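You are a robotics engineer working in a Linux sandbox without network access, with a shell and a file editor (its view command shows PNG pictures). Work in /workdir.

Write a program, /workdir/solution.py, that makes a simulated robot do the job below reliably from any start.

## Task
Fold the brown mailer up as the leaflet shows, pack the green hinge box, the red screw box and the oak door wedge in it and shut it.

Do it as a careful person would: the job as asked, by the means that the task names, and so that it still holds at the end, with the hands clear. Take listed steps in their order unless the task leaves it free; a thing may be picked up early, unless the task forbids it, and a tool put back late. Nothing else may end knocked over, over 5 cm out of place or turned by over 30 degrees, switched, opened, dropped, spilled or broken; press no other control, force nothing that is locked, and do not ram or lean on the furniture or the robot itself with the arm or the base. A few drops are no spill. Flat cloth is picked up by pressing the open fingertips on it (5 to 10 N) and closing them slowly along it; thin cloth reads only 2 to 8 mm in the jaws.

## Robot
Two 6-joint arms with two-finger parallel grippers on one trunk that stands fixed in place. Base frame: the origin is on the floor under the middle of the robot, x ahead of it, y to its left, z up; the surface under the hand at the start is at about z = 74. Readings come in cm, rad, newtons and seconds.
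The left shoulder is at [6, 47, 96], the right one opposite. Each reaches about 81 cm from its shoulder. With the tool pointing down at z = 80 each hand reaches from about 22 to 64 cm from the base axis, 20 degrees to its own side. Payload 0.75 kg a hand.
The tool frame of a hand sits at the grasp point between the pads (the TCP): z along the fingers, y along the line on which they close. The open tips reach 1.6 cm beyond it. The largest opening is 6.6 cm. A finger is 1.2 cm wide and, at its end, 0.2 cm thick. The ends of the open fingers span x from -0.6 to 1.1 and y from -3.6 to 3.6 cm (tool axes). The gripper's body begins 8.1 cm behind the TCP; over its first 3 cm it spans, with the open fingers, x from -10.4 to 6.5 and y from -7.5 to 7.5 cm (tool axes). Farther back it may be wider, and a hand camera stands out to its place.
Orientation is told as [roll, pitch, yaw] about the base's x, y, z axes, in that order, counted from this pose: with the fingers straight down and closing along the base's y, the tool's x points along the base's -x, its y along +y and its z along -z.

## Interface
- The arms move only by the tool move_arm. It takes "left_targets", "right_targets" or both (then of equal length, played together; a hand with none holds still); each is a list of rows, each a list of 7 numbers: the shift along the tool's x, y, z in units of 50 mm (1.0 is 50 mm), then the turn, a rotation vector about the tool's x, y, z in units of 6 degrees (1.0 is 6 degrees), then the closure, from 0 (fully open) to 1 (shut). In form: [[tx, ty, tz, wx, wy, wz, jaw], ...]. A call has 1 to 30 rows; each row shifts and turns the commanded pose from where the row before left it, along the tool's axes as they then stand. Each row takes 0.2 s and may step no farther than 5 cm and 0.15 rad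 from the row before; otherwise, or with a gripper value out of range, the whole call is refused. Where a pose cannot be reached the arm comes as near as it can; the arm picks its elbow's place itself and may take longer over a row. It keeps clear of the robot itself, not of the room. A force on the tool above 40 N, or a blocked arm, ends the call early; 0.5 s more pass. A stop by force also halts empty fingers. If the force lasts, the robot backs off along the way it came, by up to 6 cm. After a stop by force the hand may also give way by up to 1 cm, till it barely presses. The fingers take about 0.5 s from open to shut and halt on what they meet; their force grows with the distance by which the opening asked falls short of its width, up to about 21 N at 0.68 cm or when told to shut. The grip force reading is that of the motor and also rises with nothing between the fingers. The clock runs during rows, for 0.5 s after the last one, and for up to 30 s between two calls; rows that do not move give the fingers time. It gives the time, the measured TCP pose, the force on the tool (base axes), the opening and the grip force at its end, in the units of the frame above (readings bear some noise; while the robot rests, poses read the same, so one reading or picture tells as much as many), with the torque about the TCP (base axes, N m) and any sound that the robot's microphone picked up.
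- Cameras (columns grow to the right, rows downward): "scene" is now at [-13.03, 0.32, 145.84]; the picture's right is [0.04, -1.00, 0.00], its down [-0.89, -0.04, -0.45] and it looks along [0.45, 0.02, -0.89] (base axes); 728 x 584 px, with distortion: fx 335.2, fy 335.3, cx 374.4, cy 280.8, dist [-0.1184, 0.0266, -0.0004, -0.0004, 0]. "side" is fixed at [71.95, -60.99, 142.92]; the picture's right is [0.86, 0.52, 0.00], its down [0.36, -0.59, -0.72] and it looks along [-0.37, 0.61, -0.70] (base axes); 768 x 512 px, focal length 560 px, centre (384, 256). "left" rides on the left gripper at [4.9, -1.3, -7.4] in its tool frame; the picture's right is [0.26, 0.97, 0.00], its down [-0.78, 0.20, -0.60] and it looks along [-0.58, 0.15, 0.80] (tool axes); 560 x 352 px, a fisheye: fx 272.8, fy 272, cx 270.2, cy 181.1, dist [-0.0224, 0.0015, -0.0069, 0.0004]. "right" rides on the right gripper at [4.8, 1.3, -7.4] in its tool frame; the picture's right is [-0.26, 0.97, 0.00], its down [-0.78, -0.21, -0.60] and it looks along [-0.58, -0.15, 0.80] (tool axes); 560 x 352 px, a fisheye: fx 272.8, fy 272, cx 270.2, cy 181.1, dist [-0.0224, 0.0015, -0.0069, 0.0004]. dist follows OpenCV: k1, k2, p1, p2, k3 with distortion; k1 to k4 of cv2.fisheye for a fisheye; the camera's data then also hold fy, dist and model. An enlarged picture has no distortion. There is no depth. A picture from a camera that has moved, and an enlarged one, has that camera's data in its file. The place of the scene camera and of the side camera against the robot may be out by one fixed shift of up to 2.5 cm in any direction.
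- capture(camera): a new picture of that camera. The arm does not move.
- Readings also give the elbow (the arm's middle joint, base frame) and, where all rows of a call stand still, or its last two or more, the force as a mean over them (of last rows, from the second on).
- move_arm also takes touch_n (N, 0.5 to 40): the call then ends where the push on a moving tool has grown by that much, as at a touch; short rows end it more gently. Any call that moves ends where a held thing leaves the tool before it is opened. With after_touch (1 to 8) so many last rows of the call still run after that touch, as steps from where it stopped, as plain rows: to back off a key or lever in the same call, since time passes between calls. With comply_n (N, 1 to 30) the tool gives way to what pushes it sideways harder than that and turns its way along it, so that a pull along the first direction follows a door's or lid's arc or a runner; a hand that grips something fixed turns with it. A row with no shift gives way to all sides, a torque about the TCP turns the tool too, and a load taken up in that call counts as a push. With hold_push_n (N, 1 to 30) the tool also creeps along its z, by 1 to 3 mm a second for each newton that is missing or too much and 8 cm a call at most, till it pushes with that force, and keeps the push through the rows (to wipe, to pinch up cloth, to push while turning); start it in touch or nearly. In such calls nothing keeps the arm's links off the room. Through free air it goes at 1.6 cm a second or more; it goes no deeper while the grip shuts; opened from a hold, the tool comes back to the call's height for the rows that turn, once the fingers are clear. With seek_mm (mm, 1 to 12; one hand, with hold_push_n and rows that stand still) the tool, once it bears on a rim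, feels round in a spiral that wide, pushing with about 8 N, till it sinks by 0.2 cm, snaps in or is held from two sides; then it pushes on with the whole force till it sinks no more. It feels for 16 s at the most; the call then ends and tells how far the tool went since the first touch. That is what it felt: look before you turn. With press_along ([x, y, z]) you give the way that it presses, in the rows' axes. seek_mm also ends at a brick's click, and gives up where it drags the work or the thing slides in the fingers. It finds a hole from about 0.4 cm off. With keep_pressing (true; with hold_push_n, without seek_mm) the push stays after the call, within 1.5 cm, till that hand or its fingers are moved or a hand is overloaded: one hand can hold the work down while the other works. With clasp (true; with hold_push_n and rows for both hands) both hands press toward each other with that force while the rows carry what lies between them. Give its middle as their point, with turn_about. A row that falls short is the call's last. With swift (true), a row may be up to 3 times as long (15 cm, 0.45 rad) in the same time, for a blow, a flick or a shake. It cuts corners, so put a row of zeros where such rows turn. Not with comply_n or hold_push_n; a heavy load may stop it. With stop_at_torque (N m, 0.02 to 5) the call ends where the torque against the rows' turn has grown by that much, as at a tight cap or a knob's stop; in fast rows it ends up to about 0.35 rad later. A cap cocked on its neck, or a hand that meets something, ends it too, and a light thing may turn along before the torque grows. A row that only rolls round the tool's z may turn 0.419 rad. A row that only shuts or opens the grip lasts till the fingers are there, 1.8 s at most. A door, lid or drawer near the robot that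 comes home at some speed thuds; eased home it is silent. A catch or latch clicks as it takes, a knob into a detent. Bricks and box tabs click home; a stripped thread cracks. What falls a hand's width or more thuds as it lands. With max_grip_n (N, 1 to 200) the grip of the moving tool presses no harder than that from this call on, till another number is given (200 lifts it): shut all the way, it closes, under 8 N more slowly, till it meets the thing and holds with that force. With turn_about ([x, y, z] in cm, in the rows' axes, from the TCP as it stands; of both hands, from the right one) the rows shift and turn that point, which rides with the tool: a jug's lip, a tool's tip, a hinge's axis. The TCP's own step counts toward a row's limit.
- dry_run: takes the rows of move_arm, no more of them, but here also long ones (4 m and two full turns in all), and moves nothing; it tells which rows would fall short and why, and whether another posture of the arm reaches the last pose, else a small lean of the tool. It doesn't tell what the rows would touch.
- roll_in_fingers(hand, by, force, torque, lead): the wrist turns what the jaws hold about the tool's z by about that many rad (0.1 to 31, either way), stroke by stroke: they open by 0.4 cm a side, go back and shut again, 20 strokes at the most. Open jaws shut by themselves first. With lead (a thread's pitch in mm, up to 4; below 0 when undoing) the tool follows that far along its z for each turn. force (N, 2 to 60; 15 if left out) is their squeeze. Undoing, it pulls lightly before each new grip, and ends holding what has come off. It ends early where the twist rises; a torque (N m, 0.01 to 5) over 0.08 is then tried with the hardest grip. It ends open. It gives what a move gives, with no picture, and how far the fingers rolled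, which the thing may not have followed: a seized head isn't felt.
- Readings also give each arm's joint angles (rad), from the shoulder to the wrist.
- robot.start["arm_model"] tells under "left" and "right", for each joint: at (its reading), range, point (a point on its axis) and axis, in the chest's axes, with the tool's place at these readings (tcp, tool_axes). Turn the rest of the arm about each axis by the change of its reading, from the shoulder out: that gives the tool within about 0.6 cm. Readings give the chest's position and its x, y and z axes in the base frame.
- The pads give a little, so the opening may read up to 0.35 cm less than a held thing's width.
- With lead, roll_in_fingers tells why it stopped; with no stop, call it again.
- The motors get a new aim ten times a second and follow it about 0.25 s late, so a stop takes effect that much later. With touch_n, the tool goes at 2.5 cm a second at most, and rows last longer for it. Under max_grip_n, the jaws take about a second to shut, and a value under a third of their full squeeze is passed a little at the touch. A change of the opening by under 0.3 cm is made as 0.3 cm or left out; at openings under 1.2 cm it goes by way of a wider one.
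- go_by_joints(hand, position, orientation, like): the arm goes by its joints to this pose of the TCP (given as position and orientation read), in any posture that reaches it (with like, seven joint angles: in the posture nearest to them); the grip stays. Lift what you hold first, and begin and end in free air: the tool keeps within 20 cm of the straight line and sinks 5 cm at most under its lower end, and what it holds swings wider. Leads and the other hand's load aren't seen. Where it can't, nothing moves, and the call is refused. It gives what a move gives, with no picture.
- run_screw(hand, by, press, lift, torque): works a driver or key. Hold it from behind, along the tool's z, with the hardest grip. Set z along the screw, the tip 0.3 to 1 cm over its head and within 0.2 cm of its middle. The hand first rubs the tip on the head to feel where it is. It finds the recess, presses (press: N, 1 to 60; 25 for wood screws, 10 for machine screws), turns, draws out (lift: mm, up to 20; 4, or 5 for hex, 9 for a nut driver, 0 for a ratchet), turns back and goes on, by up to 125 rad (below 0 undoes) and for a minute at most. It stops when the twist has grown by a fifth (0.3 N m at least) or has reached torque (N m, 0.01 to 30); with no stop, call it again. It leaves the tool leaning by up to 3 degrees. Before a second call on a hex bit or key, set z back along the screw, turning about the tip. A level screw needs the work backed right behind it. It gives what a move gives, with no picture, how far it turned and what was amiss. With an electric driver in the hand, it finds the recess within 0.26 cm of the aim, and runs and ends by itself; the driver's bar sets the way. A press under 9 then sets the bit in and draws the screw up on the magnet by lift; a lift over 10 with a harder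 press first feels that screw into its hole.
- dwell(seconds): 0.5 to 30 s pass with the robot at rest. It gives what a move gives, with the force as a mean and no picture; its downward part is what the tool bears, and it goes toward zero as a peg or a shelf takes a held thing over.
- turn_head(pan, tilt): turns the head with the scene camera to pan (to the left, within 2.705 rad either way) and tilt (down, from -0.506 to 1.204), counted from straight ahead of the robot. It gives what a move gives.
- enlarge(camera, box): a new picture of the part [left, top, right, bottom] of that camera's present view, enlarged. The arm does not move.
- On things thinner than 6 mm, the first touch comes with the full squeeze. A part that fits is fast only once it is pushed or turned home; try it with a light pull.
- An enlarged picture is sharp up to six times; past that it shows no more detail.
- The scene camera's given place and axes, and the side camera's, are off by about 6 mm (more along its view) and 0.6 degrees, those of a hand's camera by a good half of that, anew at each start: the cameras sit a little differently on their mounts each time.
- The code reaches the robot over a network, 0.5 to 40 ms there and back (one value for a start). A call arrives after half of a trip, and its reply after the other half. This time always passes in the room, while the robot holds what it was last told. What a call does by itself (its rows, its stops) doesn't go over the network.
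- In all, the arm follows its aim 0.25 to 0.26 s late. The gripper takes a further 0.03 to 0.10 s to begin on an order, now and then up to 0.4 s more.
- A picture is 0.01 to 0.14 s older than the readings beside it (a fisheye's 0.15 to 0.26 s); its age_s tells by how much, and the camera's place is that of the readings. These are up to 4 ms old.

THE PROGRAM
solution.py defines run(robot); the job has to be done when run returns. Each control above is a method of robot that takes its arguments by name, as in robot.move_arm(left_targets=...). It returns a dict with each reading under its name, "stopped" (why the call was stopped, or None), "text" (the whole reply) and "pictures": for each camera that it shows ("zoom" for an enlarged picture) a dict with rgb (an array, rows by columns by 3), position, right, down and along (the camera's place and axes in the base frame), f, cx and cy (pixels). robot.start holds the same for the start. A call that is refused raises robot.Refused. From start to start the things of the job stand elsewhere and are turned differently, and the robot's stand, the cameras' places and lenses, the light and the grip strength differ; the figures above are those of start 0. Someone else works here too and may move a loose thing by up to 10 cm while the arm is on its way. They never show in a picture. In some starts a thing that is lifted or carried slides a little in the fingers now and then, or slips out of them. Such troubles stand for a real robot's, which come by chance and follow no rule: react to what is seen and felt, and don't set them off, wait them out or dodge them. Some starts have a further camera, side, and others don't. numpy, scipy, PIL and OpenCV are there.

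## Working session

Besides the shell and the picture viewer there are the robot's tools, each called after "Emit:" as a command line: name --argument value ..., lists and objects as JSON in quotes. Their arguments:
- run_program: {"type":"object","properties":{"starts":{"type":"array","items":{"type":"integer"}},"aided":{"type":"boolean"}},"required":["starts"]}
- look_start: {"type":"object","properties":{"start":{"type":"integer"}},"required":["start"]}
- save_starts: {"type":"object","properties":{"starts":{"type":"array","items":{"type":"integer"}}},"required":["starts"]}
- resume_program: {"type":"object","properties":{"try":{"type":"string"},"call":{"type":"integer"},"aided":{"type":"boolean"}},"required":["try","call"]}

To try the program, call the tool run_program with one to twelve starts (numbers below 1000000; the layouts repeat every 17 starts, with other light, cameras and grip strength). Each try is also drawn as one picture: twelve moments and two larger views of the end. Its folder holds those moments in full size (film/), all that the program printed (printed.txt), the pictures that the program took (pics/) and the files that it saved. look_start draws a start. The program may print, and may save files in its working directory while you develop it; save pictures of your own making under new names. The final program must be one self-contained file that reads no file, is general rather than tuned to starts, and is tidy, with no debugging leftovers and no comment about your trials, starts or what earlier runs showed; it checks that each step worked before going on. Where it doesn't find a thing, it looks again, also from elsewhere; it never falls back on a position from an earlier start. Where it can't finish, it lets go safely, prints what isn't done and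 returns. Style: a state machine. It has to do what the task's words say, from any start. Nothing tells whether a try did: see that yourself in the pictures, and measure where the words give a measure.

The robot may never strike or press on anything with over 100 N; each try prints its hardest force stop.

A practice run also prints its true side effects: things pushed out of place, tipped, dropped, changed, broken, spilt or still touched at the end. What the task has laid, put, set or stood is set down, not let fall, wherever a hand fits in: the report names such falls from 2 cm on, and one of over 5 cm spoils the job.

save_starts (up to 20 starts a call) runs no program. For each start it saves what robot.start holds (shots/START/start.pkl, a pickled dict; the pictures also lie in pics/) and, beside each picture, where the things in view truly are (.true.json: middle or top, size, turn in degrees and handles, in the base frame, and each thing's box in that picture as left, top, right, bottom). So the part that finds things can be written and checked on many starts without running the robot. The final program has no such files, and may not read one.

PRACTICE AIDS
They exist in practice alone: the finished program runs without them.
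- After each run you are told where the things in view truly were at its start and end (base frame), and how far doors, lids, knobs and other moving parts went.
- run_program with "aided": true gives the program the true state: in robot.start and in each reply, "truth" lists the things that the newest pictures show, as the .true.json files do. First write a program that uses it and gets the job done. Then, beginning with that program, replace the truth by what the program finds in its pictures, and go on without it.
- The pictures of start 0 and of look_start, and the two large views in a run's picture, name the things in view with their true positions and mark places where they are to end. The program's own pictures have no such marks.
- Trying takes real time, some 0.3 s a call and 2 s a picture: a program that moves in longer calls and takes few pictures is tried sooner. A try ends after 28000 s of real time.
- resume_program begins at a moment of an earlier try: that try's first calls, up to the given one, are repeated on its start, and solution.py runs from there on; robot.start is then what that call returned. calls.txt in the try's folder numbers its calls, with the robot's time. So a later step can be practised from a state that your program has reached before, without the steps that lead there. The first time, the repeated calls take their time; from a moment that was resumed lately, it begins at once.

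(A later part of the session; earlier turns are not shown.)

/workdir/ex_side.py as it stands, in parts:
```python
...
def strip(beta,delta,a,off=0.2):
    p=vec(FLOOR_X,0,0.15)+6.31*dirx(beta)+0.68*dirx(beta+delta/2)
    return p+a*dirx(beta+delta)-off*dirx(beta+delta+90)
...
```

Emit:
run_program --starts '[1,13,15,8,10,16]' --aided true

```text
start 1: the program ran to its end; ended at 1075 s after 606 calls; force stops 2, the hardest at 40 N; side effects: none; picture: runs/073_start1/film.png
truly, at the start (base frame, cm): brown mailer middle [50.9, -0.6, 74.1], turned 88.0 degrees; green hinge box middle [43.8, 22.9, 74.9], turned -96.0 degrees; brown mailer inside top [50.5, -0.6, 74.3], turned 88.0 degrees; red screw box middle [30.9, -27.8, 74.9], turned -154.0 degrees; oak door wedge middle [52.3, -35.0, 74.9], turned 153.0 degrees; brown mailer right lid wing middle [33.7, 10.7, 74.1], turned to 0.0 degrees (shut 90.0, open 0.0); brown mailer right back ear middle [42.5, 11.4, 74.1], turned to 0.0 degrees (shut 90.0, open 0.0); brown mailer lid middle [33.4, -0.1, 74.1], turned to -0.0 degrees (shut 90.0, open 0.0); brown mailer tuck flap middle [25.2, 0.1, 74.1], turned to -0.0 degrees (shut 90.0, open 0.0); brown mailer back wall middle [42.1, -0.4, 74.1], turned to -0.0 degrees (shut 90.0, open 0.0); brown mailer right outer wall middle [51.2, 12.1, 74.1], turned to -0.0 degrees (shut 90.0, open 0.0); brown mailer left inner wall middle [50.3, -20.3, 74.1], turned to 0.0 degrees (shut 90.0, open 0.0); brown mailer right wall top middle [51.3, 15.6, 74.1], turned to 0.0 degrees (shut 90.0, open 0.0); brown mailer left wall top middle [50.4, -16.8, 74.1], turned to 0.0 degrees (shut 90.0, open 0.0); brown mailer right inner wall middle [51.4,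 19.0, 74.1], turned to 0.0 degrees (shut 90.0, open 0.0); brown mailer left back ear middle [41.9, -12.1, 74.1], turned to 0.0 degrees (shut 90.0, open 0.0)
truly, at the end (base frame, cm): brown mailer middle [35.3, 12.2, 79.8], turned -100.0 degrees; green hinge box middle [44.4, 41.5, 74.9], turned 0.0 degrees; brown mailer inside top [35.5, 12.2, 79.4], turned -100.0 degrees; red screw box middle [30.1, -41.8, 74.9], turned 180.0 degrees; oak door wedge middle [53.0, -41.9, 74.9], turned 178.0 degrees; brown mailer left outer wall middle [39.8, 23.2, 80.0], turned to 51.8 degrees (shut 90.0, open 0.0); brown mailer left front ear middle [39.7, 20.9, 83.3], turned to 88.0 degrees (shut 90.0, open 0.0); brown mailer left wall top middle [42.9, 24.7, 80.3], turned to 29.5 degrees (shut 90.0, open 0.0); brown mailer left inner wall middle [44.2, 21.7, 80.5], turned to 70.0 degrees (shut 90.0, open 0.0); brown mailer left back ear middle [40.4, 20.8, 76.7], turned to 87.7 degrees (shut 90.0, open 0.0); brown mailer front wall middle [37.8, 11.8, 85.8], turned to 87.5 degrees (shut 90.0, open 0.0); brown mailer left lid wing middle [49.4, 20.7, 74.7], turned to 12.8 degrees (shut 90.0, open 0.0); brown mailer back wall middle [39.0, 11.6, 74.2], turned to 85.1 degrees (shut 90.0, open 0.0)
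truly, parts that move: brown mailer right lid wing turns from 90 (shut) to 0 (open) degrees: 0 at the start, -1.4 to 0.7 on the way, -1.3 at the end; brown mailer right back ear turns from 90 (shut) to 0 (open) degrees: 0 at the start, -20.3 to 153.2 on the way, 87.9 at the end; brown mailer lid turns from 90 (shut) to 0 (open) degrees: -0 at the start, -43.9 to 8.4 on the way, 0.4 at the end; brown mailer tuck flap turns from 90 (shut) to 0 (open) degrees: -0 at the start, -0.7 to 0.6 on the way, -0.7 at the end; brown mailer back wall turns from 90 (shut) to 0 (open) degrees: -0 at the start, -0.1 to 149.8 on the way, 85.1 at the end; brown mailer right outer wall turns from 90 (shut) to 0 (open) degrees: -0 at the start, -0.1 to 91 on the way, 52.1 at the end; brown mailer left inner wall turns from 90 (shut) to 0 (open) degrees: 0 at the start, 0 to 122.1 on the way, 70 at the end; brown mailer right wall top turns from 90 (shut) to 0 (open) degrees: 0 at the start, -0.2 to 59.9 on the way, 31.3 at the end

start 13: the program ran to its end; ended at 985 s after 647 calls; force stops 1, the hardest at 40 N; side effects: none; picture: runs/073_start13/film.png
truly, at the start (base frame, cm): brown mailer middle [41.3, 3.1, 74.1], turned 33.0 degrees; green hinge box middle [38.4, 38.8, 74.9], turned 142.0 degrees; brown mailer inside top [41.0, 3.5, 74.3], turned 33.0 degrees; red screw box middle [38.4, -31.0, 74.9], turned 125.0 degrees; oak door wedge middle [54.3, -29.0, 74.9], turned -35.0 degrees; brown mailer left front ear middle [36.1, -10.6, 74.1], turned to -0.0 degrees (shut 90.0, open 0.0); brown mailer back wall middle [36.4, 10.5, 74.1], turned to -0.0 degrees (shut 90.0, open 0.0); brown mailer lid middle [31.7, 17.7, 74.1], turned to -0.0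 degrees (shut 90.0, open 0.0); brown mailer left back ear middle [26.7, 4.0, 74.1], turned to 0.0 degrees (shut 90.0, open 0.0); brown mailer left lid wing middle [22.7, 11.9, 74.1], turned to -0.0 degrees (shut 90.0, open 0.0); brown mailer left outer wall middle [30.6, -3.8, 74.1], turned to -0.0 degrees (shut 90.0, open 0.0); brown mailer right back ear middle [46.4, 16.8, 74.1], turned to 0.0 degrees (shut 90.0, open 0.0); brown mailer left wall top middle [27.7, -5.7, 74.1], turned to -0.0 degrees (shut 90.0, open 0.0); brown mailer front wall middle [46.0, -4.2, 74.1], turned to 0.0 degrees (shut 90.0, open 0.0); brown mailer right lid wing middle [40.7, 23.7, 74.1], turned to 0.0 degrees (shut 90.0, open 0.0); brown mailer left inner wall middle [24.8, -7.6, 74.1], turned to -0.0 degrees (shut 90.0, open 0.0)
truly, at the end (base frame, cm): brown mailer middle [44.1, -1.3, 74.1], turned -101.0 degrees; green hinge box middle [45.1, 3.0, 75.2], turned -12.0 degrees; brown mailer inside top [44.4, -1.4, 74.3], turned -101.0 degrees; red screw box middle [43.9, -2.2, 75.2], turned -10.0 degrees; oak door wedge middle [43.1, -7.1, 75.2], turned 170.0 degrees; brown mailer right lid wing middle [49.7, -13.4, 85.6], turned to 0.6 degrees (shut 90.0, open 0.0); brown mailer right wall top middle [42.3, -10.4, 80.5], turned to 87.8 degrees (shut 90.0, open 0.0); brown mailer right front ear middle [39.2, -9.8, 77.2], turned to 89.5 degrees (shut 90.0, open 0.0); brown mailer right outer wall middle [42.2, -10.8, 77.3], turned to 89.6 degrees (shut 90.0, open 0.0); brown mailer right inner wall middle [42.4, -10.1, 77.4], turned to 91.5 degrees (shut 90.0, open 0.0); brown mailer right back ear middle [45.4, -11.0, 77.2], turned to 89.5 degrees (shut 90.0, open 0.0);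 brown mailer left front ear middle [42.7, 8.4, 77.2], turned to 89.5 degrees (shut 90.0, open 0.0); brown mailer left wall top middle [45.8, 7.8, 80.5], turned to 85.4 degrees (shut 90.0, open 0.0)
truly, parts that move: brown mailer left front ear turns from 90 (shut) to 0 (open) degrees: -0 at the start, -15.8 to 146.9 on the way, 89.5 at the end; brown mailer back wall turns from 90 (shut) to 0 (open) degrees: -0 at the start, -0.2 to 149.8 on the way, 89.3 at the end; brown mailer lid turns from 90 (shut) to 0 (open) degrees: -0 at the start, -43.5 to 6.4 on the way, -22.1 at the end; brown mailer left back ear turns from 90 (shut) to 0 (open) degrees: 0 at the start, -33.1 to 154.2 on the way, 89.5 at the end; brown mailer left lid wing turns from 90 (shut) to 0 (open) degrees: -0 at the start, -0 to 58.6 on the way, 20.6 at the end; brown mailer left outer wall turns from 90 (shut) to 0 (open) degrees: -0 at the start, -0 to 90.8 on the way, 89.6 at the end; brown mailer right back ear turns from 90 (shut) to 0 (open) degrees: 0 at the start, -20.2 to 153.2 on the way, 89.5 at the end; brown mailer left wall top turns from 90 (shut) to 0 (open) degrees: -0 at the start, -0 to 89.8 on the way, 85.4 at the end

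start 15: the program ran to its end; ended at 1216 s after 728 calls; force stops 0; side effects: none; picture: runs/073_start15/film.png
truly, at the start (base frame, cm): brown mailer middle [35.2, 7.9, 74.1], turned 147.0 degrees; green hinge box middle [34.0, 33.8, 74.9], turned 51.0 degrees; brown mailer inside top [35.0, 7.6, 74.3], turned 147.0 degrees; red screw box middle [32.0, -36.4, 74.9], turned -125.0 degrees; oak door wedge middle [46.5, -27.6, 74.9], turned -62.0 degrees; brown mailer left lid wing middle [34.6, -12.6, 74.1], turned to 0.0 degrees (shut 90.0, open 0.0); brown mailer lid middle [25.6, -6.6, 74.1], turned to -0.0 degrees (shut 90.0, open 0.0); brown mailer left back ear middle [40.2, -5.8, 74.1], turned to 0.0 degrees (shut 90.0, open 0.0); brown mailer right front ear middle [30.2, 21.6, 74.1], turned to -0.0 degrees (shut 90.0, open 0.0); brown mailer tuck flap middle [21.0, -13.5, 74.1], turned to -0.0 degrees (shut 90.0, open 0.0); brown mailer right outer wall middle [24.6, 15.0, 74.1], turned to -0.0 degrees (shut 90.0, open 0.0); brown mailer front wall middle [40.0, 15.3, 74.1], turned to 0.0 degrees (shut 90.0, open 0.0); brown mailer right wall top middle [21.6, 16.9, 74.1], turned to -0.0 degrees (shut 90.0, open 0.0); brown mailer back wall middle [30.3, 0.6, 74.1], turned to -0.0 degrees (shut 90.0, open 0.0); brown mailer right inner wall middle [18.8, 18.8, 74.1], turned to 0.0 degrees (shut 90.0, open 0.0); brown mailer right back ear middle [20.6, 7.2, 74.1], turned to 0.0 degrees (shut 90.0, open 0.0)
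truly, at the end (base frame, cm): brown mailer middle [37.3, -0.6, 74.1], turned -90.0 degrees; green hinge box middle [37.9, 4.3, 75.2], turned 2.0 degrees; brown mailer inside top [37.7, -0.6, 74.3], turned -90.0 degrees; red screw box middle [38.1, -1.6, 75.2], turned 180.0 degrees; oak door wedge middle [37.4, -6.6, 75.2], turned 173.0 degrees; brown mailer right wall top middle [37.3, -9.9, 80.5], turned to 89.9 degrees (shut 90.0, open 0.0); brown mailer right front ear middle [34.1, -9.8, 77.2], turned to 89.5 degrees (shut 90.0, open 0.0); brown mailer right outer wall middle [37.3, -10.2, 77.3], turned to 89.6 degrees (shut 90.0, open 0.0); brown mailer left wall top middle [37.4, 8.7, 80.5], turned to 86.8 degrees (shut 90.0, open 0.0); brown mailer right inner wall middle [37.3, -9.5, 77.4], turned to 89.6 degrees (shut 90.0, open 0.0); brown mailer right lid wing middle [37.4, -9.1, 77.9], turned to 88.9 degrees (shut 90.0, open 0.0); brown mailer left front ear middle [34.2, 8.7, 77.2], turned to 89.5 degrees (shut 90.0, open 0.0); brown mailer left outer wall middle [37.4, 9.0, 77.3], turned to 89.6 degrees (shut 90.0, open 0.0); brown mailer left inner wall middle [37.4, 8.3, 77.4], turned to 92.6 degrees (shut 90.0, open 0.0); brown mailer left lid wing middle [37.5, 7.9, 77.9], turned to 88.9 degrees (shut 90.0, open 0.0); brown mailer left back ear middle [40.5, 8.6, 77.1], turned to 89.5 degrees (shut 90.0, open 0.0)
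truly, parts that move: brown mailer left lid wing turns from 90 (shut) to 0 (open) degrees: 0 at the start, 0 to 90.8 on the way, 88.9 at the end; brown mailer lid turns from 90 (shut) to 0 (open) degrees: -0 at the start, -43.7 to 91.5 on the way, 91.5 at the end; brown mailer left back ear turns from 90 (shut) to 0 (open) degrees: 0 at the start, -31.1 to 155.7 on the way, 89.5 at the end; brown mailer right front ear turns from 90 (shut) to 0 (open) degrees: -0 at the start, -38.9 to 156.3 on the way, 89.5 at the end; brown mailer tuck flap turns from 90 (shut) to 0 (open) degrees: -0 at the start, -1.1 to 115.3 on the way, 88.1 at the end; brown mailer right outer wall turns from 90 (shut) to 0 (open) degrees: -0 at the start, -0.2 to 90.4 on the way, 89.6 at the end; brown mailer front wall turns from 90 (shut) to 0 (open) degrees: 0 at the start, -0.1 to 147.4 on the way, 89.3 at the end; brown mailer right wall top turns from 90 (shut) to 0 (open) degrees: -0 at the start, -0 to 98.4 on the way, 89.9 at the end

start 8: the program ran to its end; ended at 926 s after 564 calls; force stops 0; side effects: none; picture: runs/073_start8/film.png
truly, at the start (base frame, cm): brown mailer middle [30.6, -17.4, 74.1], turned -56.0 degrees; green hinge box middle [29.1, 25.2, 74.9], turned 167.0 degrees; brown mailer inside top [30.9, -17.2, 74.3], turned -56.0 degrees; red screw box middle [41.7, -42.2, 74.9], turned 121.0 degrees; oak door wedge middle [29.1, -48.5, 74.9], turned 144.0 degrees; brown mailer left back ear middle [31.1, -2.8, 74.1], turned to 0.0 degrees (shut 90.0, open 0.0); brown mailer left wall top middle [21.4, -4.0, 74.1], turned to 0.0 degrees (shut 90.0, open 0.0); brown mailer left outer wall middle [23.4, -6.9, 74.1], turned to -0.0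 degrees (shut 90.0, open 0.0); brown mailer left inner wall middle [19.5, -1.2, 74.1], turned to 0.0 degrees (shut 90.0, open 0.0); brown mailer left lid wing middle [38.9, 1.4, 74.1], turned to 0.0 degrees (shut 90.0, open 0.0); brown mailer back wall middle [37.9, -12.4, 74.1], turned to -0.0 degrees (shut 90.0, open 0.0); brown mailer lid middle [45.0, -7.5, 74.1], turned to -0.0 degrees (shut 90.0, open 0.0); brown mailer left front ear middle [16.8, -12.6, 74.1], turned to -0.0 degrees (shut 90.0, open 0.0); brown mailer front wall middle [23.4, -22.3, 74.1], turned to 0.0 degrees (shut 90.0, open 0.0); brown mailer tuck flap middle [51.8, -2.8, 74.1], turned to -0.0 degrees (shut 90.0, open 0.0); brown mailer right back ear middle [44.4, -22.2, 74.1], turned to 0.0 degrees (shut 90.0, open 0.0)
truly, at the end (base frame, cm): brown mailer middle [38.5, -0.8, 74.1], turned -98.0 degrees; green hinge box middle [39.9, 3.8, 75.2], turned -7.0 degrees; brown mailer inside top [38.9, -0.8, 74.3], turned -98.0 degrees; red screw box middle [38.4, -1.7, 75.2], turned -9.0 degrees; oak door wedge middle [38.1, -6.3, 75.2], turned -7.0 degrees; brown mailer right wall top middle [37.2, -9.9, 80.5], turned to 89.0 degrees (shut 90.0, open 0.0); brown mailer right outer wall middle [37.2, -10.3, 77.3], turned to 89.6 degrees (shut 90.0, open 0.0); brown mailer right front ear middle [34.1, -9.5, 77.2], turned to 89.5 degrees (shut 90.0, open 0.0); brown mailer left wall top middle [39.7, 8.4, 80.5], turned to 88.1 degrees (shut 90.0, open 0.0); brown mailer right inner wall middle [37.2, -9.6, 77.4], turned to 91.1 degrees (shut 90.0, open 0.0); brown mailer right lid wing middle [37.4, -9.2, 77.9], turned to 88.3 degrees (shut 90.0, open 0.0); brown mailer left front ear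 middle [36.6, 8.8, 77.2], turned to 89.5 degrees (shut 90.0, open 0.0); brown mailer right back ear middle [40.3, -10.4, 77.1], turned to 89.5 degrees (shut 90.0, open 0.0); brown mailer left outer wall middle [39.8, 8.7, 77.3], turned to 89.6 degrees (shut 90.0, open 0.0); brown mailer left inner wall middle [39.7, 8.0, 77.4], turned to 91.3 degrees (shut 90.0, open 0.0); brown mailer left lid wing middle [39.8, 7.6, 77.9], turned to 89.0 degrees (shut 90.0, open 0.0)
truly, parts that move: brown mailer left back ear turns from 90 (shut) to 0 (open) degrees: 0 at the start, -29 to 152.4 on the way, 89.5 at the end; brown mailer left wall top turns from 90 (shut) to 0 (open) degrees: 0 at the start, 0 to 89.8 on the way, 88.1 at the end; brown mailer left outer wall turns from 90 (shut) to 0 (open) degrees: -0 at the start, -0 to 90.4 on the way, 89.6 at the end; brown mailer left inner wall turns from 90 (shut) to 0 (open) degrees: 0 at the start, 0 to 110.1 on the way, 91.3 at the end; brown mailer left lid wing turns from 90 (shut) to 0 (open) degrees: 0 at the start, 0 to 91.1 on the way, 89 at the end; brown mailer back wall turns from 90 (shut) to 0 (open) degrees: -0 at the start, -0.1 to 148.6 on the way, 91 at the end; brown mailer lid turns from 90 (shut) to 0 (open) degrees: -0 at the start, -42.9 to 91.5 on the way, 91.5 at the end; brown mailer left front ear turns from 90 (shut) to 0 (open) degrees: -0 at the start, -27.9 to 148.3 on the way, 89.5 at the end

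start 10: the program ran to its end; ended at 43 s after 41 calls; force stops 0; side effects: none; picture: runs/073_start10/film.png
truly, at the start (base frame, cm): brown mailer middle [36.0, -6.6, 74.1], turned -109.0 degrees; green hinge box middle [25.1, 37.7, 74.9], turned -169.0 degrees; brown mailer inside top [36.4, -6.7, 74.3], turned -109.0 degrees; red screw box middle [39.1, -27.7, 74.9], turned 135.0 degrees; oak door wedge middle [27.3, -39.4, 74.9], turned -94.0 degrees; brown mailer left front ear middle [31.6, 7.3, 74.1], turned to -0.0 degrees (shut 90.0, open 0.0); brown mailer left outer wall middle [40.1, 5.5, 74.1], turned to -0.0 degrees (shut 90.0, open 0.0); brown mailer left wall top middle [41.2, 8.8, 74.1], turned to 0.0 degrees (shut 90.0, open 0.0); brown mailer left inner wall middle [42.3, 12.0, 74.1], turned to 0.0 degrees (shut 90.0, open 0.0); brown mailer front wall middle [27.7, -3.8, 74.1], turned to 0.0 degrees (shut 90.0, open 0.0); brown mailer left back ear middle [48.0, 1.8, 74.1], turned to 0.0 degrees (shut 90.0, open 0.0); brown mailer right inner wall middle [29.7, -25.2, 74.1], turned to 0.0 degrees (shut 90.0, open 0.0); brown mailer right back ear middle [40.5, -20.5, 74.1], turned to 0.0 degrees (shut 90.0, open 0.0); brown mailer right lid wing middle [49.1, -22.4, 74.1], turned to 0.0 degrees (shut 90.0, open 0.0); brown mailer right wall top middle [30.8, -22.0, 74.1], turned to -0.0 degrees (shut 90.0, open 0.0); brown mailer back wall middle [44.4, -9.4, 74.1], turned to -0.0 degrees (shut 90.0, open 0.0)
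truly, at the end (base frame, cm): brown mailer middle [36.0, -6.6, 74.1], turned -109.0 degrees; green hinge box middle [25.1, 37.7, 74.9], turned -169.0 degrees; brown mailer inside top [36.4, -6.7, 74.3], turned -109.0 degrees; red screw box middle [39.1, -27.7, 74.9], turned 135.0 degrees; oak door wedge middle [27.3, -39.4, 74.9], turned -94.0 degrees; brown mailer right inner wall middle [29.7, -25.2, 74.1], turned to 0.0 degrees (shut 90.0, open 0.0); brown mailer right wall top middle [30.8, -22.0, 74.1], turned to -0.0 degrees (shut 90.0, open 0.0); brown mailer right outer wall middle [31.9, -18.7, 74.1], turned to -0.0 degrees (shut 90.0, open 0.0); brown mailer right back ear middle [40.5, -20.5, 74.1], turned to 0.0 degrees (shut 90.0, open 0.0); brown mailer right front ear middle [24.1, -14.9, 74.1], turned to -0.0 degrees (shut 90.0, open 0.0); brown mailer right lid wing middle [49.1, -22.4, 74.1], turned to 0.0 degrees (shut 90.0, open 0.0); brown mailer left inner wall middle [42.3, 12.0, 74.1], turned to 0.0 degrees (shut 90.0, open 0.0)
truly, parts that move: brown mailer left front ear turns from 90 (shut) to 0 (open) degrees: -0 at the start, -0 to -0 on the way, -0 at the end; brown mailer left outer wall turns from 90 (shut) to 0 (open) degrees: -0 at the start, -0 to -0 on the way, -0 at the end; brown mailer left wall top turns from 90 (shut) to 0 (open) degrees: 0 at the start, 0 to 0 on the way, 0 at the end; brown mailer left inner wall turns from 90 (shut) to 0 (open) degrees: 0 at the start, 0 to 0 on the way, 0 at the end; brown mailer front wall turns from 90 (shut) to 0 (open) degrees: 0 at the start, 0 to 0 on the way, 0 at the end; brown mailer left back ear turns from 90 (shut) to 0 (open) degrees: 0 at the start, 0 to 0 on the way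, 0 at the end; brown mailer right inner wall turns from 90 (shut) to 0 (open) degrees: 0 at the start, 0 to 0 on the way, 0 at the end; brown mailer right back ear turns from 90 (shut) to 0 (open) degrees: 0 at the start, 0 to 0 on the way, 0 at the end

start 16: the program ran to its end; ended at 976 s after 577 calls; force stops 0; side effects: none; picture: runs/073_start16/film.png
truly, at the start (base frame, cm): brown mailer middle [25.1, -4.5, 74.1], turned -87.0 degrees; green hinge box middle [40.8, 31.1, 74.9], turned 30.0 degrees; brown mailer inside top [25.5, -4.4, 74.3], turned -87.0 degrees; red screw box middle [24.1, -42.5, 74.9], turned -18.0 degrees; oak door wedge middle [36.5, -33.3, 74.9], turned -63.0 degrees; brown mailer right inner wall middle [26.2, -24.1, 74.1], turned to 0.0 degrees (shut 90.0, open 0.0); brown mailer right back ear middle [34.4, -15.7, 74.1], turned to 0.0 degrees (shut 90.0, open 0.0); brown mailer right lid wing middle [43.2, -14.3, 74.1], turned to 0.0 degrees (shut 90.0, open 0.0); brown mailer right wall top middle [26.0, -20.7, 74.1], turned to 0.0 degrees (shut 90.0, open 0.0); brown mailer left outer wall middle [24.4, 8.3, 74.1], turned to -0.0 degrees (shut 90.0, open 0.0); brown mailer left back ear middle [33.1, 7.7, 74.1], turned to 0.0 degrees (shut 90.0, open 0.0); brown mailer back wall middle [33.9, -4.0, 74.1], turned to -0.0 degrees (shut 90.0, open 0.0); brown mailer left wall top middle [24.2, 11.7, 74.1], turned to 0.0 degrees (shut 90.0, open 0.0); brown mailer right outer wall middle [25.8, -17.2, 74.1], turned to -0.0 degrees (shut 90.0, open 0.0); brown mailer left front ear middle [15.8, 6.8, 74.1], turned to -0.0 degrees (shut 90.0, open 0.0); brown mailer left inner wall middle [24.0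, 15.2, 74.1], turned to 0.0 degrees (shut 90.0, open 0.0)
truly, at the end (base frame, cm): brown mailer middle [36.0, -0.7, 74.1], turned -90.0 degrees; green hinge box middle [36.2, 4.1, 75.2], turned -1.0 degrees; brown mailer inside top [36.4, -0.7, 74.3], turned -90.0 degrees; red screw box middle [36.5, -1.5, 75.2], turned 180.0 degrees; oak door wedge middle [36.2, -6.1, 75.2], turned 179.0 degrees; brown mailer right wall top middle [35.9, -9.9, 80.4], turned to 91.0 degrees (shut 90.0, open 0.0); brown mailer right front ear middle [32.8, -9.9, 77.2], turned to 89.5 degrees (shut 90.0, open 0.0); brown mailer right outer wall middle [35.9, -10.3, 77.3], turned to 89.6 degrees (shut 90.0, open 0.0); brown mailer right inner wall middle [35.9, -9.6, 77.3], turned to 89.4 degrees (shut 90.0, open 0.0); brown mailer right lid wing middle [36.1, -9.2, 77.9], turned to 88.0 degrees (shut 90.0, open 0.0); brown mailer left wall top middle [36.1, 8.6, 80.5], turned to 87.2 degrees (shut 90.0, open 0.0); brown mailer right back ear middle [39.0, -9.9, 77.1], turned to 89.5 degrees (shut 90.0, open 0.0); brown mailer left front ear middle [32.9, 8.6, 77.2], turned to 89.5 degrees (shut 90.0, open 0.0); brown mailer left outer wall middle [36.1, 9.0, 77.3], turned to 89.6 degrees (shut 90.0, open 0.0); brown mailer left inner wall middle [36.1, 8.2, 77.4], turned to 92.2 degrees (shut 90.0, open 0.0); brown mailer left lid wing middle [36.2, 7.8, 77.9], turned to 89.0 degrees (shut 90.0, open 0.0)
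truly, parts that move: brown mailer right inner wall turns from 90 (shut) to 0 (open) degrees: 0 at the start, 0 to 111.5 on the way, 89.4 at the end; brown mailer right back ear turns from 90 (shut) to 0 (open) degrees: 0 at the start, -19.1 to 151.5 on the way, 89.5 at the end; brown mailer right lid wing turns from 90 (shut) to 0 (open) degrees: 0 at the start, 0 to 91.2 on the way, 88 at the end; brown mailer right wall top turns from 90 (shut) to 0 (open) degrees: 0 at the start, 0 to 94.2 on the way, 91 at the end; brown mailer left outer wall turns from 90 (shut) to 0 (open) degrees: -0 at the start, -0.1 to 90.5 on the way, 89.6 at the end; brown mailer left back ear turns from 90 (shut) to 0 (open) degrees: 0 at the start, -30.6 to 155.2 on the way, 89.5 at the end; brown mailer back wall turns from 90 (shut) to 0 (open) degrees: -0 at the start, -0 to 149.2 on the way, 91 at the end; brown mailer left wall top turns from 90 (shut) to 0 (open) degrees: 0 at the start, -0.5 to 88.3 on the way, 87.2 at the end
```

```bash
cd /workdir; cat > lg.py <<'E'
"""Compact view of logs: only what changed. python3 lg.py 073_start1 ..."""
import sys,re
for r in sys.argv[1:]:
    print('==',r); last={}; lastpos=''
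    for l in open(f'runs/{r}/log.txt'):
        l=l.rstrip(); m=re.match(r'(\[\d+\]) @(\d+) (.*) t\d+: (.*?)\|\[(.*?), (.*?), (.*?)\] (\S+) t(\d+)',l)
        if not m:
            if 'left the tool' in l or l.startswith('  item') and 'None' not in l and max(abs(float(v)) for v in re.findall(r'-?\d+\.\d*',l)[:2])<0.35: continue
            print(l[:150]); continue
        now={k:int(v) for k,v in re.findall(r'(\w+)[=~](-?\d+)',m[4])}
        ch=[f'{k}{now.get(k,90 if last.get(k,0)>40 or k[-1]=="E" else 0)}' for k in sorted(set(now)|set(last)) if k not in now or abs(now[k]-last.get(k,0))>2]
        last={k:(now[k] if abs(now[k]-last.get(k,0))>2 else last.get(k,0)) for k in now}
        print(m[1][1:-1],'@'+m[2],m[3].split(' box')[0].split(' door')[0].strip(),*ch,f'|{m[5]},{m[6]},{m[8]}',f'TILT{m[9]}' if int(m[9])>2 else '')
E
python3 lg.py 073_start1 073_start13 073_start10
```

```text
== 073_start1
0 @0 survey |50.9,-0.6,88 
  cal [0.47 0.14 0.66] [-0.2  0.2  0.1 -0.9 -0.7  0.7] [ 0.5 -0.2  0.6 -1.2 -2.9  1.6]
1 @4 calibrate |50.9,-0.6,88 
2 @89 set_aside green hinge |50.7,-0.4,89 
3 @110 set_aside red screw |50.7,-0.4,89 
4 @131 set_aside oak |50.7,-0.4,89 
5 @152 place_blank |45.8,-4.7,36 
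6 @165 place_blank |44.5,-5.8,-1 
7 @178 place_blank |41.2,-4.5,-43 
8 @191 place_blank |38.2,-1.2,-82 
9 @204 place_blank |36.6,-0.2,-89 
10 @217 lift_wing lW34 |36.9,0.0,-90 
11 @233 raise_lid B47 lW22 |36.8,0.3,-88 
12 @255 slide_blank |38.7,0.5,-89 
13 @267 fold_back_wall B85 lBE-15 lW25 lid-22 rBE-20 |38.7,0.8,-87 
14 @285 lift_front_wall F24 |39.2,0.9,-88 
15 @301 fold_front_wall F86 lFE-12 rFE-14 |39.7,0.9,-90 
16 @317 fold_ear right front B82 rFE86 |40.0,0.8,-89 
17 @333 fold_ear right back B86 rBE90 |40.0,0.7,-90 
18 @349 fold_ear left front lFE88 |40.2,0.8,-91 
19 @365 fold_ear left back lBE92 |40.2,1.0,-90 
20 @381 curl_side left lI17 |40.3,1.1,-91 
21 @397 raise_side left lO36 |40.4,1.1,-91 
22 @413 curl_side right rI16 |40.5,1.0,-90 
23 @429 raise_side right rO37 |40.6,0.9,-90 
24 @445 square_walls lid-8 |40.7,1.0,-90 
25 @465 roll_sides lBE85 lI69 lO51 lT29 lW32 rBE85 rI68 rO51 rT29 |39.8,0.9,-90 
26 @479 square_walls lBE88 lO46 lW14 lid0 rBE88 |39.9,1.1,-90 
   * 503 stopped in row 16 (left hand): the force on the tool passed its limit at 40 N (the reading
roll_sides: stopped in row 16 (left hand): the force on the tool passed its limit at 40 N (the readings are from after the stop); the commanded pose i
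27 @499 roll_sides F90 lBE92 lO50 rBE90 |38.7,-0.1,-94 
28 @512 square_walls F87 lBE90 |38.7,0.0,-93 
   * 537 stopped in row 15 (left hand): the force on the tool passed its limit at 40 N (the reading
roll_sides: stopped in row 15 (left hand): the force on the tool passed its limit at 40 N (the readings are from after the stop); the commanded pose i
29 @532 roll_sides F91 lT22 rI72 |38.0,-2.4,-94 
30 @546 square_walls F87 |37.9,-2.2,-93 
31 @566 roll_sides lBE88 lT30 rBE88 rT32 |29.9,-2.3,-91 TILT77
square_walls: the mailer has been moved
32 @580 square_walls |32.1,9.2,-95 TILT78
33 @591 roll_sides |35.3,12.2,-100 TILT84
Not done: ('square_walls',)
== 073_start13
0 @0 survey |41.3,3.1,33 
  cal [ 0.19  0.37 -0.1 ] [-0.4 -0.1  0.7 -0.1 -1.4  0.2] [-2.  -0.7  0.4  6.7 -1.1  0.1]
1 @4 calibrate |41.3,3.1,33 
2 @89 set_aside oak |41.3,3.1,33 
3 @110 set_aside red screw |41.3,3.1,33 
4 @131 place_blank |41.6,-5.0,-14 
5 @144 place_blank |40.2,-3.9,-60 
6 @157 place_blank |37.4,-0.8,-86 
   * 175 right hand out of reach, approached as far as the arm can row 2 (row 2: joint 2 at its end (1 is at the shoulder); short by 1.8 cm and 0.052 
lift_wing: the right hand fell short
7 @170 lift_wing |35.8,-1.8,-88 
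8 @184 lift_wing lW31 |35.8,-1.9,-88 
9 @200 raise_lid B48 lW21 |35.5,-1.5,-86 
10 @222 slide_blank |38.7,-0.3,-87 
11 @234 fold_back_wall B85 lBE-14 lid-22 rBE-20 |38.6,-0.2,-86 
12 @253 slide_blank |41.3,0.1,-87 
13 @265 lift_front_wall B82 F23 |41.9,0.0,-90 
14 @281 fold_front_wall F84 lFE-3 rFE-17 |42.7,-0.3,-95 
15 @297 fold_ear right front rFE90 |42.8,-0.4,-94 
16 @313 fold_ear right back B86 rBE90 |42.9,-0.6,-95 
17 @329 fold_ear left front lFE87 |43.0,-0.6,-95 
18 @345 fold_ear left back lBE90 |43.0,-0.4,-94 
19 @361 curl_side left lI14 lT8 |43.0,-0.3,-94 
20 @377 raise_side left lO35 |43.1,-0.2,-94 
21 @393 curl_side right rI14 rT7 |43.2,-0.3,-94 
22 @409 raise_side right rO35 |43.3,-0.5,-94 
square_walls: the left hand cannot reach [54.  6. 83.]
While backing off: the left hand cannot reach [58. 22. 88.]
23 @425 square_walls |43.4,-0.3,-94 
24 @439 roll_sides lFE90 lI105 lO0 lT74 rI109 rO0 rT70 |44.1,-0.1,-94 
   * 456 heard click, click
25 @453 press_ridge left F88 lI90 lT90 rBE88 rFE88 rI63 rO51 rT48 |44.1,-0.1,-94 
square_walls: the left hand cannot reach [55.  6. 83.]
While backing off: the left hand cannot reach [56. 17. 85.]
26 @463 square_walls |44.2,0.0,-94 
   * 485 stopped in row 2 (right hand): the force on the tool passed its limit at 40 N (the reading
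roll_sides: stopped in row 2 (right hand): the force on the tool passed its limit at 40 N (the readings are from after the stop); the commanded pose i
27 @476 roll_sides lI94 lT85 rBE90 rFE90 rI103 rO90 rT76 |42.8,0.3,-90 
   * 497 heard click, click
28 @494 press_ridge right B89 rI92 rT88 |42.8,0.3,-90 
pack: the mailer has been moved
29 @504 pack green hinge |43.4,-1.1,-97 
30 @532 pack green hinge |44.0,-1.4,-101 
31 @555 pack oak |44.0,-1.4,-101 
32 @578 pack red screw |44.1,-1.3,-101 
fold_wings: the left arm has no posture for the next step
33 @601 fold_wings |44.1,-1.3,-101 
fold_wings: the left arm has no posture for the next step
34 @610 fold_wings |44.1,-1.3,-101 
fold_wings: the left arm has no posture for the next step
35 @619 fold_wings |44.1,-1.3,-101 
fold_wings: the left arm has no posture for the next step
36 @628 fold_wings |44.1,-1.3,-101 
fold_wings: the left arm has no posture for the next step
37 @637 fold_wings |44.1,-1.3,-101 
Not done: ('fold_wings',)
== 073_start10
survey: the blank is not to be seen
0 @0 survey |36.0,-6.6,-109 
survey: the blank is not to be seen
1 @8 survey |36.0,-6.6,-109 
survey: the blank is not to be seen
2 @16 survey |36.0,-6.6,-109 
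survey: the blank is not to be seen
3 @24 survey |36.0,-6.6,-109 
survey: the blank is not to be seen
4 @32 survey |36.0,-6.6,-109 
Not done: ('survey',)
```

```bash
cd /workdir; python3 lg.py 073_start15 073_start8 073_start16 | grep -v "fold_ear\|raise_side\|curl_side"; grep -A7 -E "^\[(24|25)\]" runs/073_start1/moves.txt | cut -c1-220
```

```text
== 073_start15
0 @0 survey |35.2,7.9,147 
  cal [-0.62 -0.13 -0.29] [-0.8 -0.2 -0.4  4.2  1.8 -1.7] [-0.4 -0.2  0.1  1.3  2.5 -1.9]
1 @4 calibrate |35.2,7.9,147 
2 @89 set_aside green hinge |35.2,7.9,147 
3 @110 set_aside oak |35.2,7.9,147 
4 @131 place_blank |39.7,5.7,-175 
5 @144 place_blank |38.6,4.5,-131 
6 @157 place_blank |35.9,0.8,-96 
7 @170 place_blank |33.9,-0.3,-96 
8 @183 place_blank |34.8,0.1,-91 
9 @197 lift_wing lW28 |34.9,0.1,-91 
10 @213 raise_lid B46 lW21 |34.6,0.6,-89 
11 @235 slide_blank |39.7,0.7,-88 
12 @248 fold_back_wall B84 lBE-14 lW24 lid-22 rBE-18 |39.5,1.0,-87 
13 @266 lift_front_wall F21 |40.6,1.1,-89 
14 @283 fold_front_wall F87 lFE-13 rFE-20 |41.0,1.2,-91 
23 @430 square_walls B87 lid-10 |42.9,1.5,-82 
24 @450 roll_sides lBE90 lI101 lO0 lT72 rBE88 rFE88 rI41 rO51 rT55 |43.1,1.5,-82 
25 @464 square_walls lFE88 lI59 lO49 lT54 lW16 lid-5 |43.3,1.6,-82 
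   * 491 heard click, click
26 @484 roll_sides lFE90 lI109 lO90 lT70 rBE90 rFE90 rI97 rO90 rT83 |43.6,1.8,-82 
27 @498 press_ridge left |43.7,1.7,-82 
28 @508 press_ridge right rI90 rT90 |43.7,1.7,-82 
29 @518 pinch_sides lI101 lT78 |43.8,1.9,-82 
   * 534 heard click, click
30 @531 press_ridge left lI92 lT87 |43.8,1.9,-82 
31 @541 press_ridge right |43.9,2.0,-82 
pack: the mailer has been moved
32 @551 pack green hinge |43.7,-1.7,-89 
33 @581 pack green hinge |43.8,-1.8,-90 
34 @605 pack oak |43.8,-1.8,-90 
35 @628 pack red screw |43.8,-1.8,-90 
36 @652 fold_wings lW88 lid29 rW88 |37.2,-0.8,-90 
crease_tuck_flap: the jaws hold no card
37 @668 crease_tuck_flap B91 lid42 |37.2,-0.8,-90 
38 @683 crease_tuck_flap TK46 |37.3,-0.7,-90 
39 @700 tuck_in TK104 lid68 |37.3,-0.7,-90 
40 @714 press_lid TK88 lid92 |37.3,-0.6,-90 
== 073_start8
0 @0 survey |30.6,-17.4,-56 
  cal [-0.51  0.28  0.03] [ 0.9  0.1  0.2 -3.2  1.2  2. ] [-0.9 -0.3  0.4  2.4  1.4 -1.4]
1 @4 calibrate |30.6,-17.4,-56 
2 @89 set_aside green hinge |30.6,-17.4,-56 
3 @110 place_blank |32.7,-1.9,-84 
4 @123 place_blank |33.1,-0.9,-87 
5 @136 lift_wing lW17 |33.3,-0.7,-87 
6 @152 raise_lid B48 |33.1,-0.3,-85 
7 @174 slide_blank |39.4,0.0,-87 
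8 @186 fold_back_wall B84 lBE-14 lid-22 rBE-17 |39.3,0.2,-86 
9 @205 lift_front_wall F22 |40.5,0.6,-91 
10 @221 fold_front_wall F87 lFE-13 rFE-24 |41.1,0.7,-93 
square_walls: the left hand cannot reach [52.  7. 83.]
19 @365 square_walls B88 lid-6 |41.1,1.0,-89 
20 @382 roll_sides lFE90 lI100 lO0 lT80 rBE90 rI103 rO0 rT76 |41.8,1.0,-89 
   * 399 heard click, click
21 @396 press_ridge left lI90 lT90 |41.8,1.1,-89 
   * 409 heard click, click
22 @406 press_ridge right rI90 rT88 |41.8,1.1,-89 
23 @416 pack green hinge |41.8,0.7,-90 
24 @440 pack oak lT88 |41.9,0.7,-90 
25 @464 pack red screw |41.9,0.7,-90 
26 @488 fold_wings lW88 lid30 rW88 |36.9,-1.5,-91 
crease_tuck_flap: the jaws hold no card
27 @504 crease_tuck_flap lid35 |38.1,-1.0,-97 
28 @519 crease_tuck_flap B91 F90 TK41 lid39 |38.4,-1.0,-98 
29 @536 tuck_in TK102 lid71 |38.4,-0.8,-98 
30 @550 press_lid TK88 lid92 rT90 |38.5,-0.8,-98 
== 073_start16
0 @0 survey |25.1,-4.5,-87 
  cal [ 0.44 -0.21 -0.41] [ 0.7  0.  -0.3 -0.5 -2.  -4.8] [-0.6  0.1  0.3 -0.3 -0.8 -2.1]
1 @4 calibrate |25.1,-4.5,-87 
2 @89 set_aside green hinge |25.1,-4.5,-87 
3 @110 set_aside oak |25.1,-4.5,-87 
4 @131 place_blank |31.8,-0.4,-87 
5 @144 lift_wing lW15 |31.9,-0.3,-87 
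6 @160 raise_lid B47 |31.5,0.0,-85 
7 @182 slide_blank |38.5,0.6,-85 
8 @194 fold_back_wall B85 lBE-11 lid-22 rBE-19 |38.4,0.7,-84 
9 @213 lift_front_wall F18 |39.7,1.1,-89 
10 @230 fold_front_wall B82 F87 lFE-13 rFE-29 |40.5,1.3,-91 
19 @375 square_walls B88 lid-6 |41.5,1.8,-90 
   * 402 heard click, click
20 @395 roll_sides lBE90 lI101 lO0 lT78 rFE90 rI95 rO0 rT84 |42.0,1.8,-90 
   * 412 heard click, click
21 @409 press_ridge left lI92 lT88 lid-10 |42.0,1.8,-90 
22 @419 press_ridge right rI90 rT90 |42.0,1.7,-90 
23 @429 pack green hinge |42.1,1.6,-90 
24 @453 pack oak |42.1,1.6,-90 
25 @477 pack red screw |42.1,1.6,-90 
26 @501 fold_wings lW88 lid29 rW88 |35.8,-0.8,-90 
crease_tuck_flap: the jaws hold no card
27 @517 crease_tuck_flap B91 lid42 |35.8,-0.7,-90 
28 @532 crease_tuck_flap F90 TK44 |36.0,-0.7,-90 
29 @549 tuck_in TK102 lid73 |36.0,-0.6,-90 
30 @563 press_lid TK88 lid92 |36.0,-0.7,-90 
[24] square_walls @445
    448 r[ 0.17 -0.84  0.94]<[ 0.   -1.    1.39] F[ 1. -0.  1.] w4.05 B=84 F=86 lBE=92 lFE=88 lI=16 lO=36 lW=24 lid~-22 rFE=86 rI~14 rO=37 |[40.6, 0.9, 74.1] -90 t0
    449 r[ 0.02 -0.71  0.54]<[ 0.   -1.   -0.06] F[ 7. -6. 15.] w3.94 B=84 F=86 lBE=92 lFE=88 lI=16 lO=36 lW=24 lid~-22 rFE=86 rI~14 rO=37 |[40.7, 1.0, 74.1] -90 t0
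    450 r[ 0.12 -0.72  0.47]<[ 0.   -1.    0.54] F[-3.  2. 22.] w3.98 B=84 F=86 lBE=92 lFE=88 lI=16 lO=36 lW=24 lid~-22 rFE=86 rI~14 rO=37 |[40.7, 1.1, 74.1] -90 t0
    452 l[5.65 5.89 8.42]<[5.5  5.64 9.18] F[-3.  9. -5.] w0.00 B=92 F=86 lBE=92 lFE=88 lI~16 lO=36 lW=24 rFE=86 rI~14 rO=37 |[40.7, 1.1, 74.1] -90 t0
    454 l[16.59 11.52  9.19]<[16.5  11.42  9.81] F[-2.  6. -4.] w0.00 B=88 F=86 lBE=92 lFE=88 lI=16 lO=36 lW=24 lid=-8 rFE=86 rI~14 rO=37 |[40.7, 1.1, 74.1] -90 t0
    457 l[ 5.53 -5.74  5.01]<[ 6.   -5.13  5.33] F[  5. -11.   4.] w0.00 B=88 F=92 lBE=92 lFE=88 lI=16 lO=36 lW~24 lid=-8 rFE=88 rI~14 rO=37 |[40.7, 1.1, 74.1] -90 t0
    459 l[ 7.02 -8.89  5.32]<[ 6.64 -9.42  5.51] F[-4.  2. -4.] w0.00 B=88 F=87 lBE=92 lFE=88 lI=16 lO=36 lW~24 lid=-8 rFE=86 rI~14 rO=37 |[40.7, 1.0, 74.1] -90 t0
--
[25] roll_sides @465
    469 l[7.66 0.03 3.92]<[8.75 0.   2.56] F[ 4. -7. 10.] w2.14 r[7.28 0.31 4.15]<[8.75 0.   2.56] F[10. -6. 12.] w2.18 B~88 F=86 lI=114 lT=43 lW~32 lid~-8 rI=112 rT=44 |[41.4, 0.6, 74.1] -90 t0
    470 l[ 8.73 -0.02  3.94]<[9.24 0.   2.6 ] F[-5. -1.  8.] w2.07 r[8.38 0.22 4.1 ]<[9.24 0.   2.6 ] F[-1.  1.  9.] w2.14 B~88 F=86 lI=115 lT=44 lW~32 lid~-8 rI=114 rT=43 |[41.4, 0.6, 74.1] -90 t0
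    471 l[ 8.85 -0.05  3.87]<[9.24 0.   2.6 ] F[-2. -1. 12.] w1.87 r[8.49 0.29 4.1 ]<[9.24 0.   2.6 ] F[ 0. -1. 16.] w1.94 B~88 F=86 lI=116 lT=45 lW~32 lid~-8 rI=115 rT=44 |[41.4, 0.6, 74.1] -90 t0
    472 l[ 8.96 -0.04  3.7 ]<[9.24 0.   1.7 ] F[ 4. -7. 33.] w1.63 r[8.75 0.33 3.81]<[9.24 0.   1.7 ] F[ 9. -7. 33.] w1.43 B~88 F=86 lI=116 lT=50 lW~32 lid~-8 rI=118 rT=50 |[41.4, 0.6, 74.1] -90 t0
    473 l[ 8.68 -0.11  3.41]<[9.24 0.   1.7 ] F[ 3. -4.  6.] w2.18 r[ 8.4  -0.22  2.48]<[9.24 0.   1.7 ] F[ 3. -3. -0.] w2.24 B~88 F=86 lI=119 lT=40 lW~32 lid~-8 rI=116 rT=47 |[41.4, 0.6, 74.2] -91 t0
    474 l[10.91  0.92 11.68]<[10.61  0.   11.94] F[-3.  4. -2.] w4.25 r[10.65  0.82 11.47]<[10.61  0.   11.94] F[-4.  4. -2.] w4.28 B~88 F~86 lBE=85 lI=69 lO=51 lT=29 lW=32 lid~-8 rBE=85 rFE=86 rI=68 rO=51 rT=29 |[39.8, 
[26] square_walls @479
```

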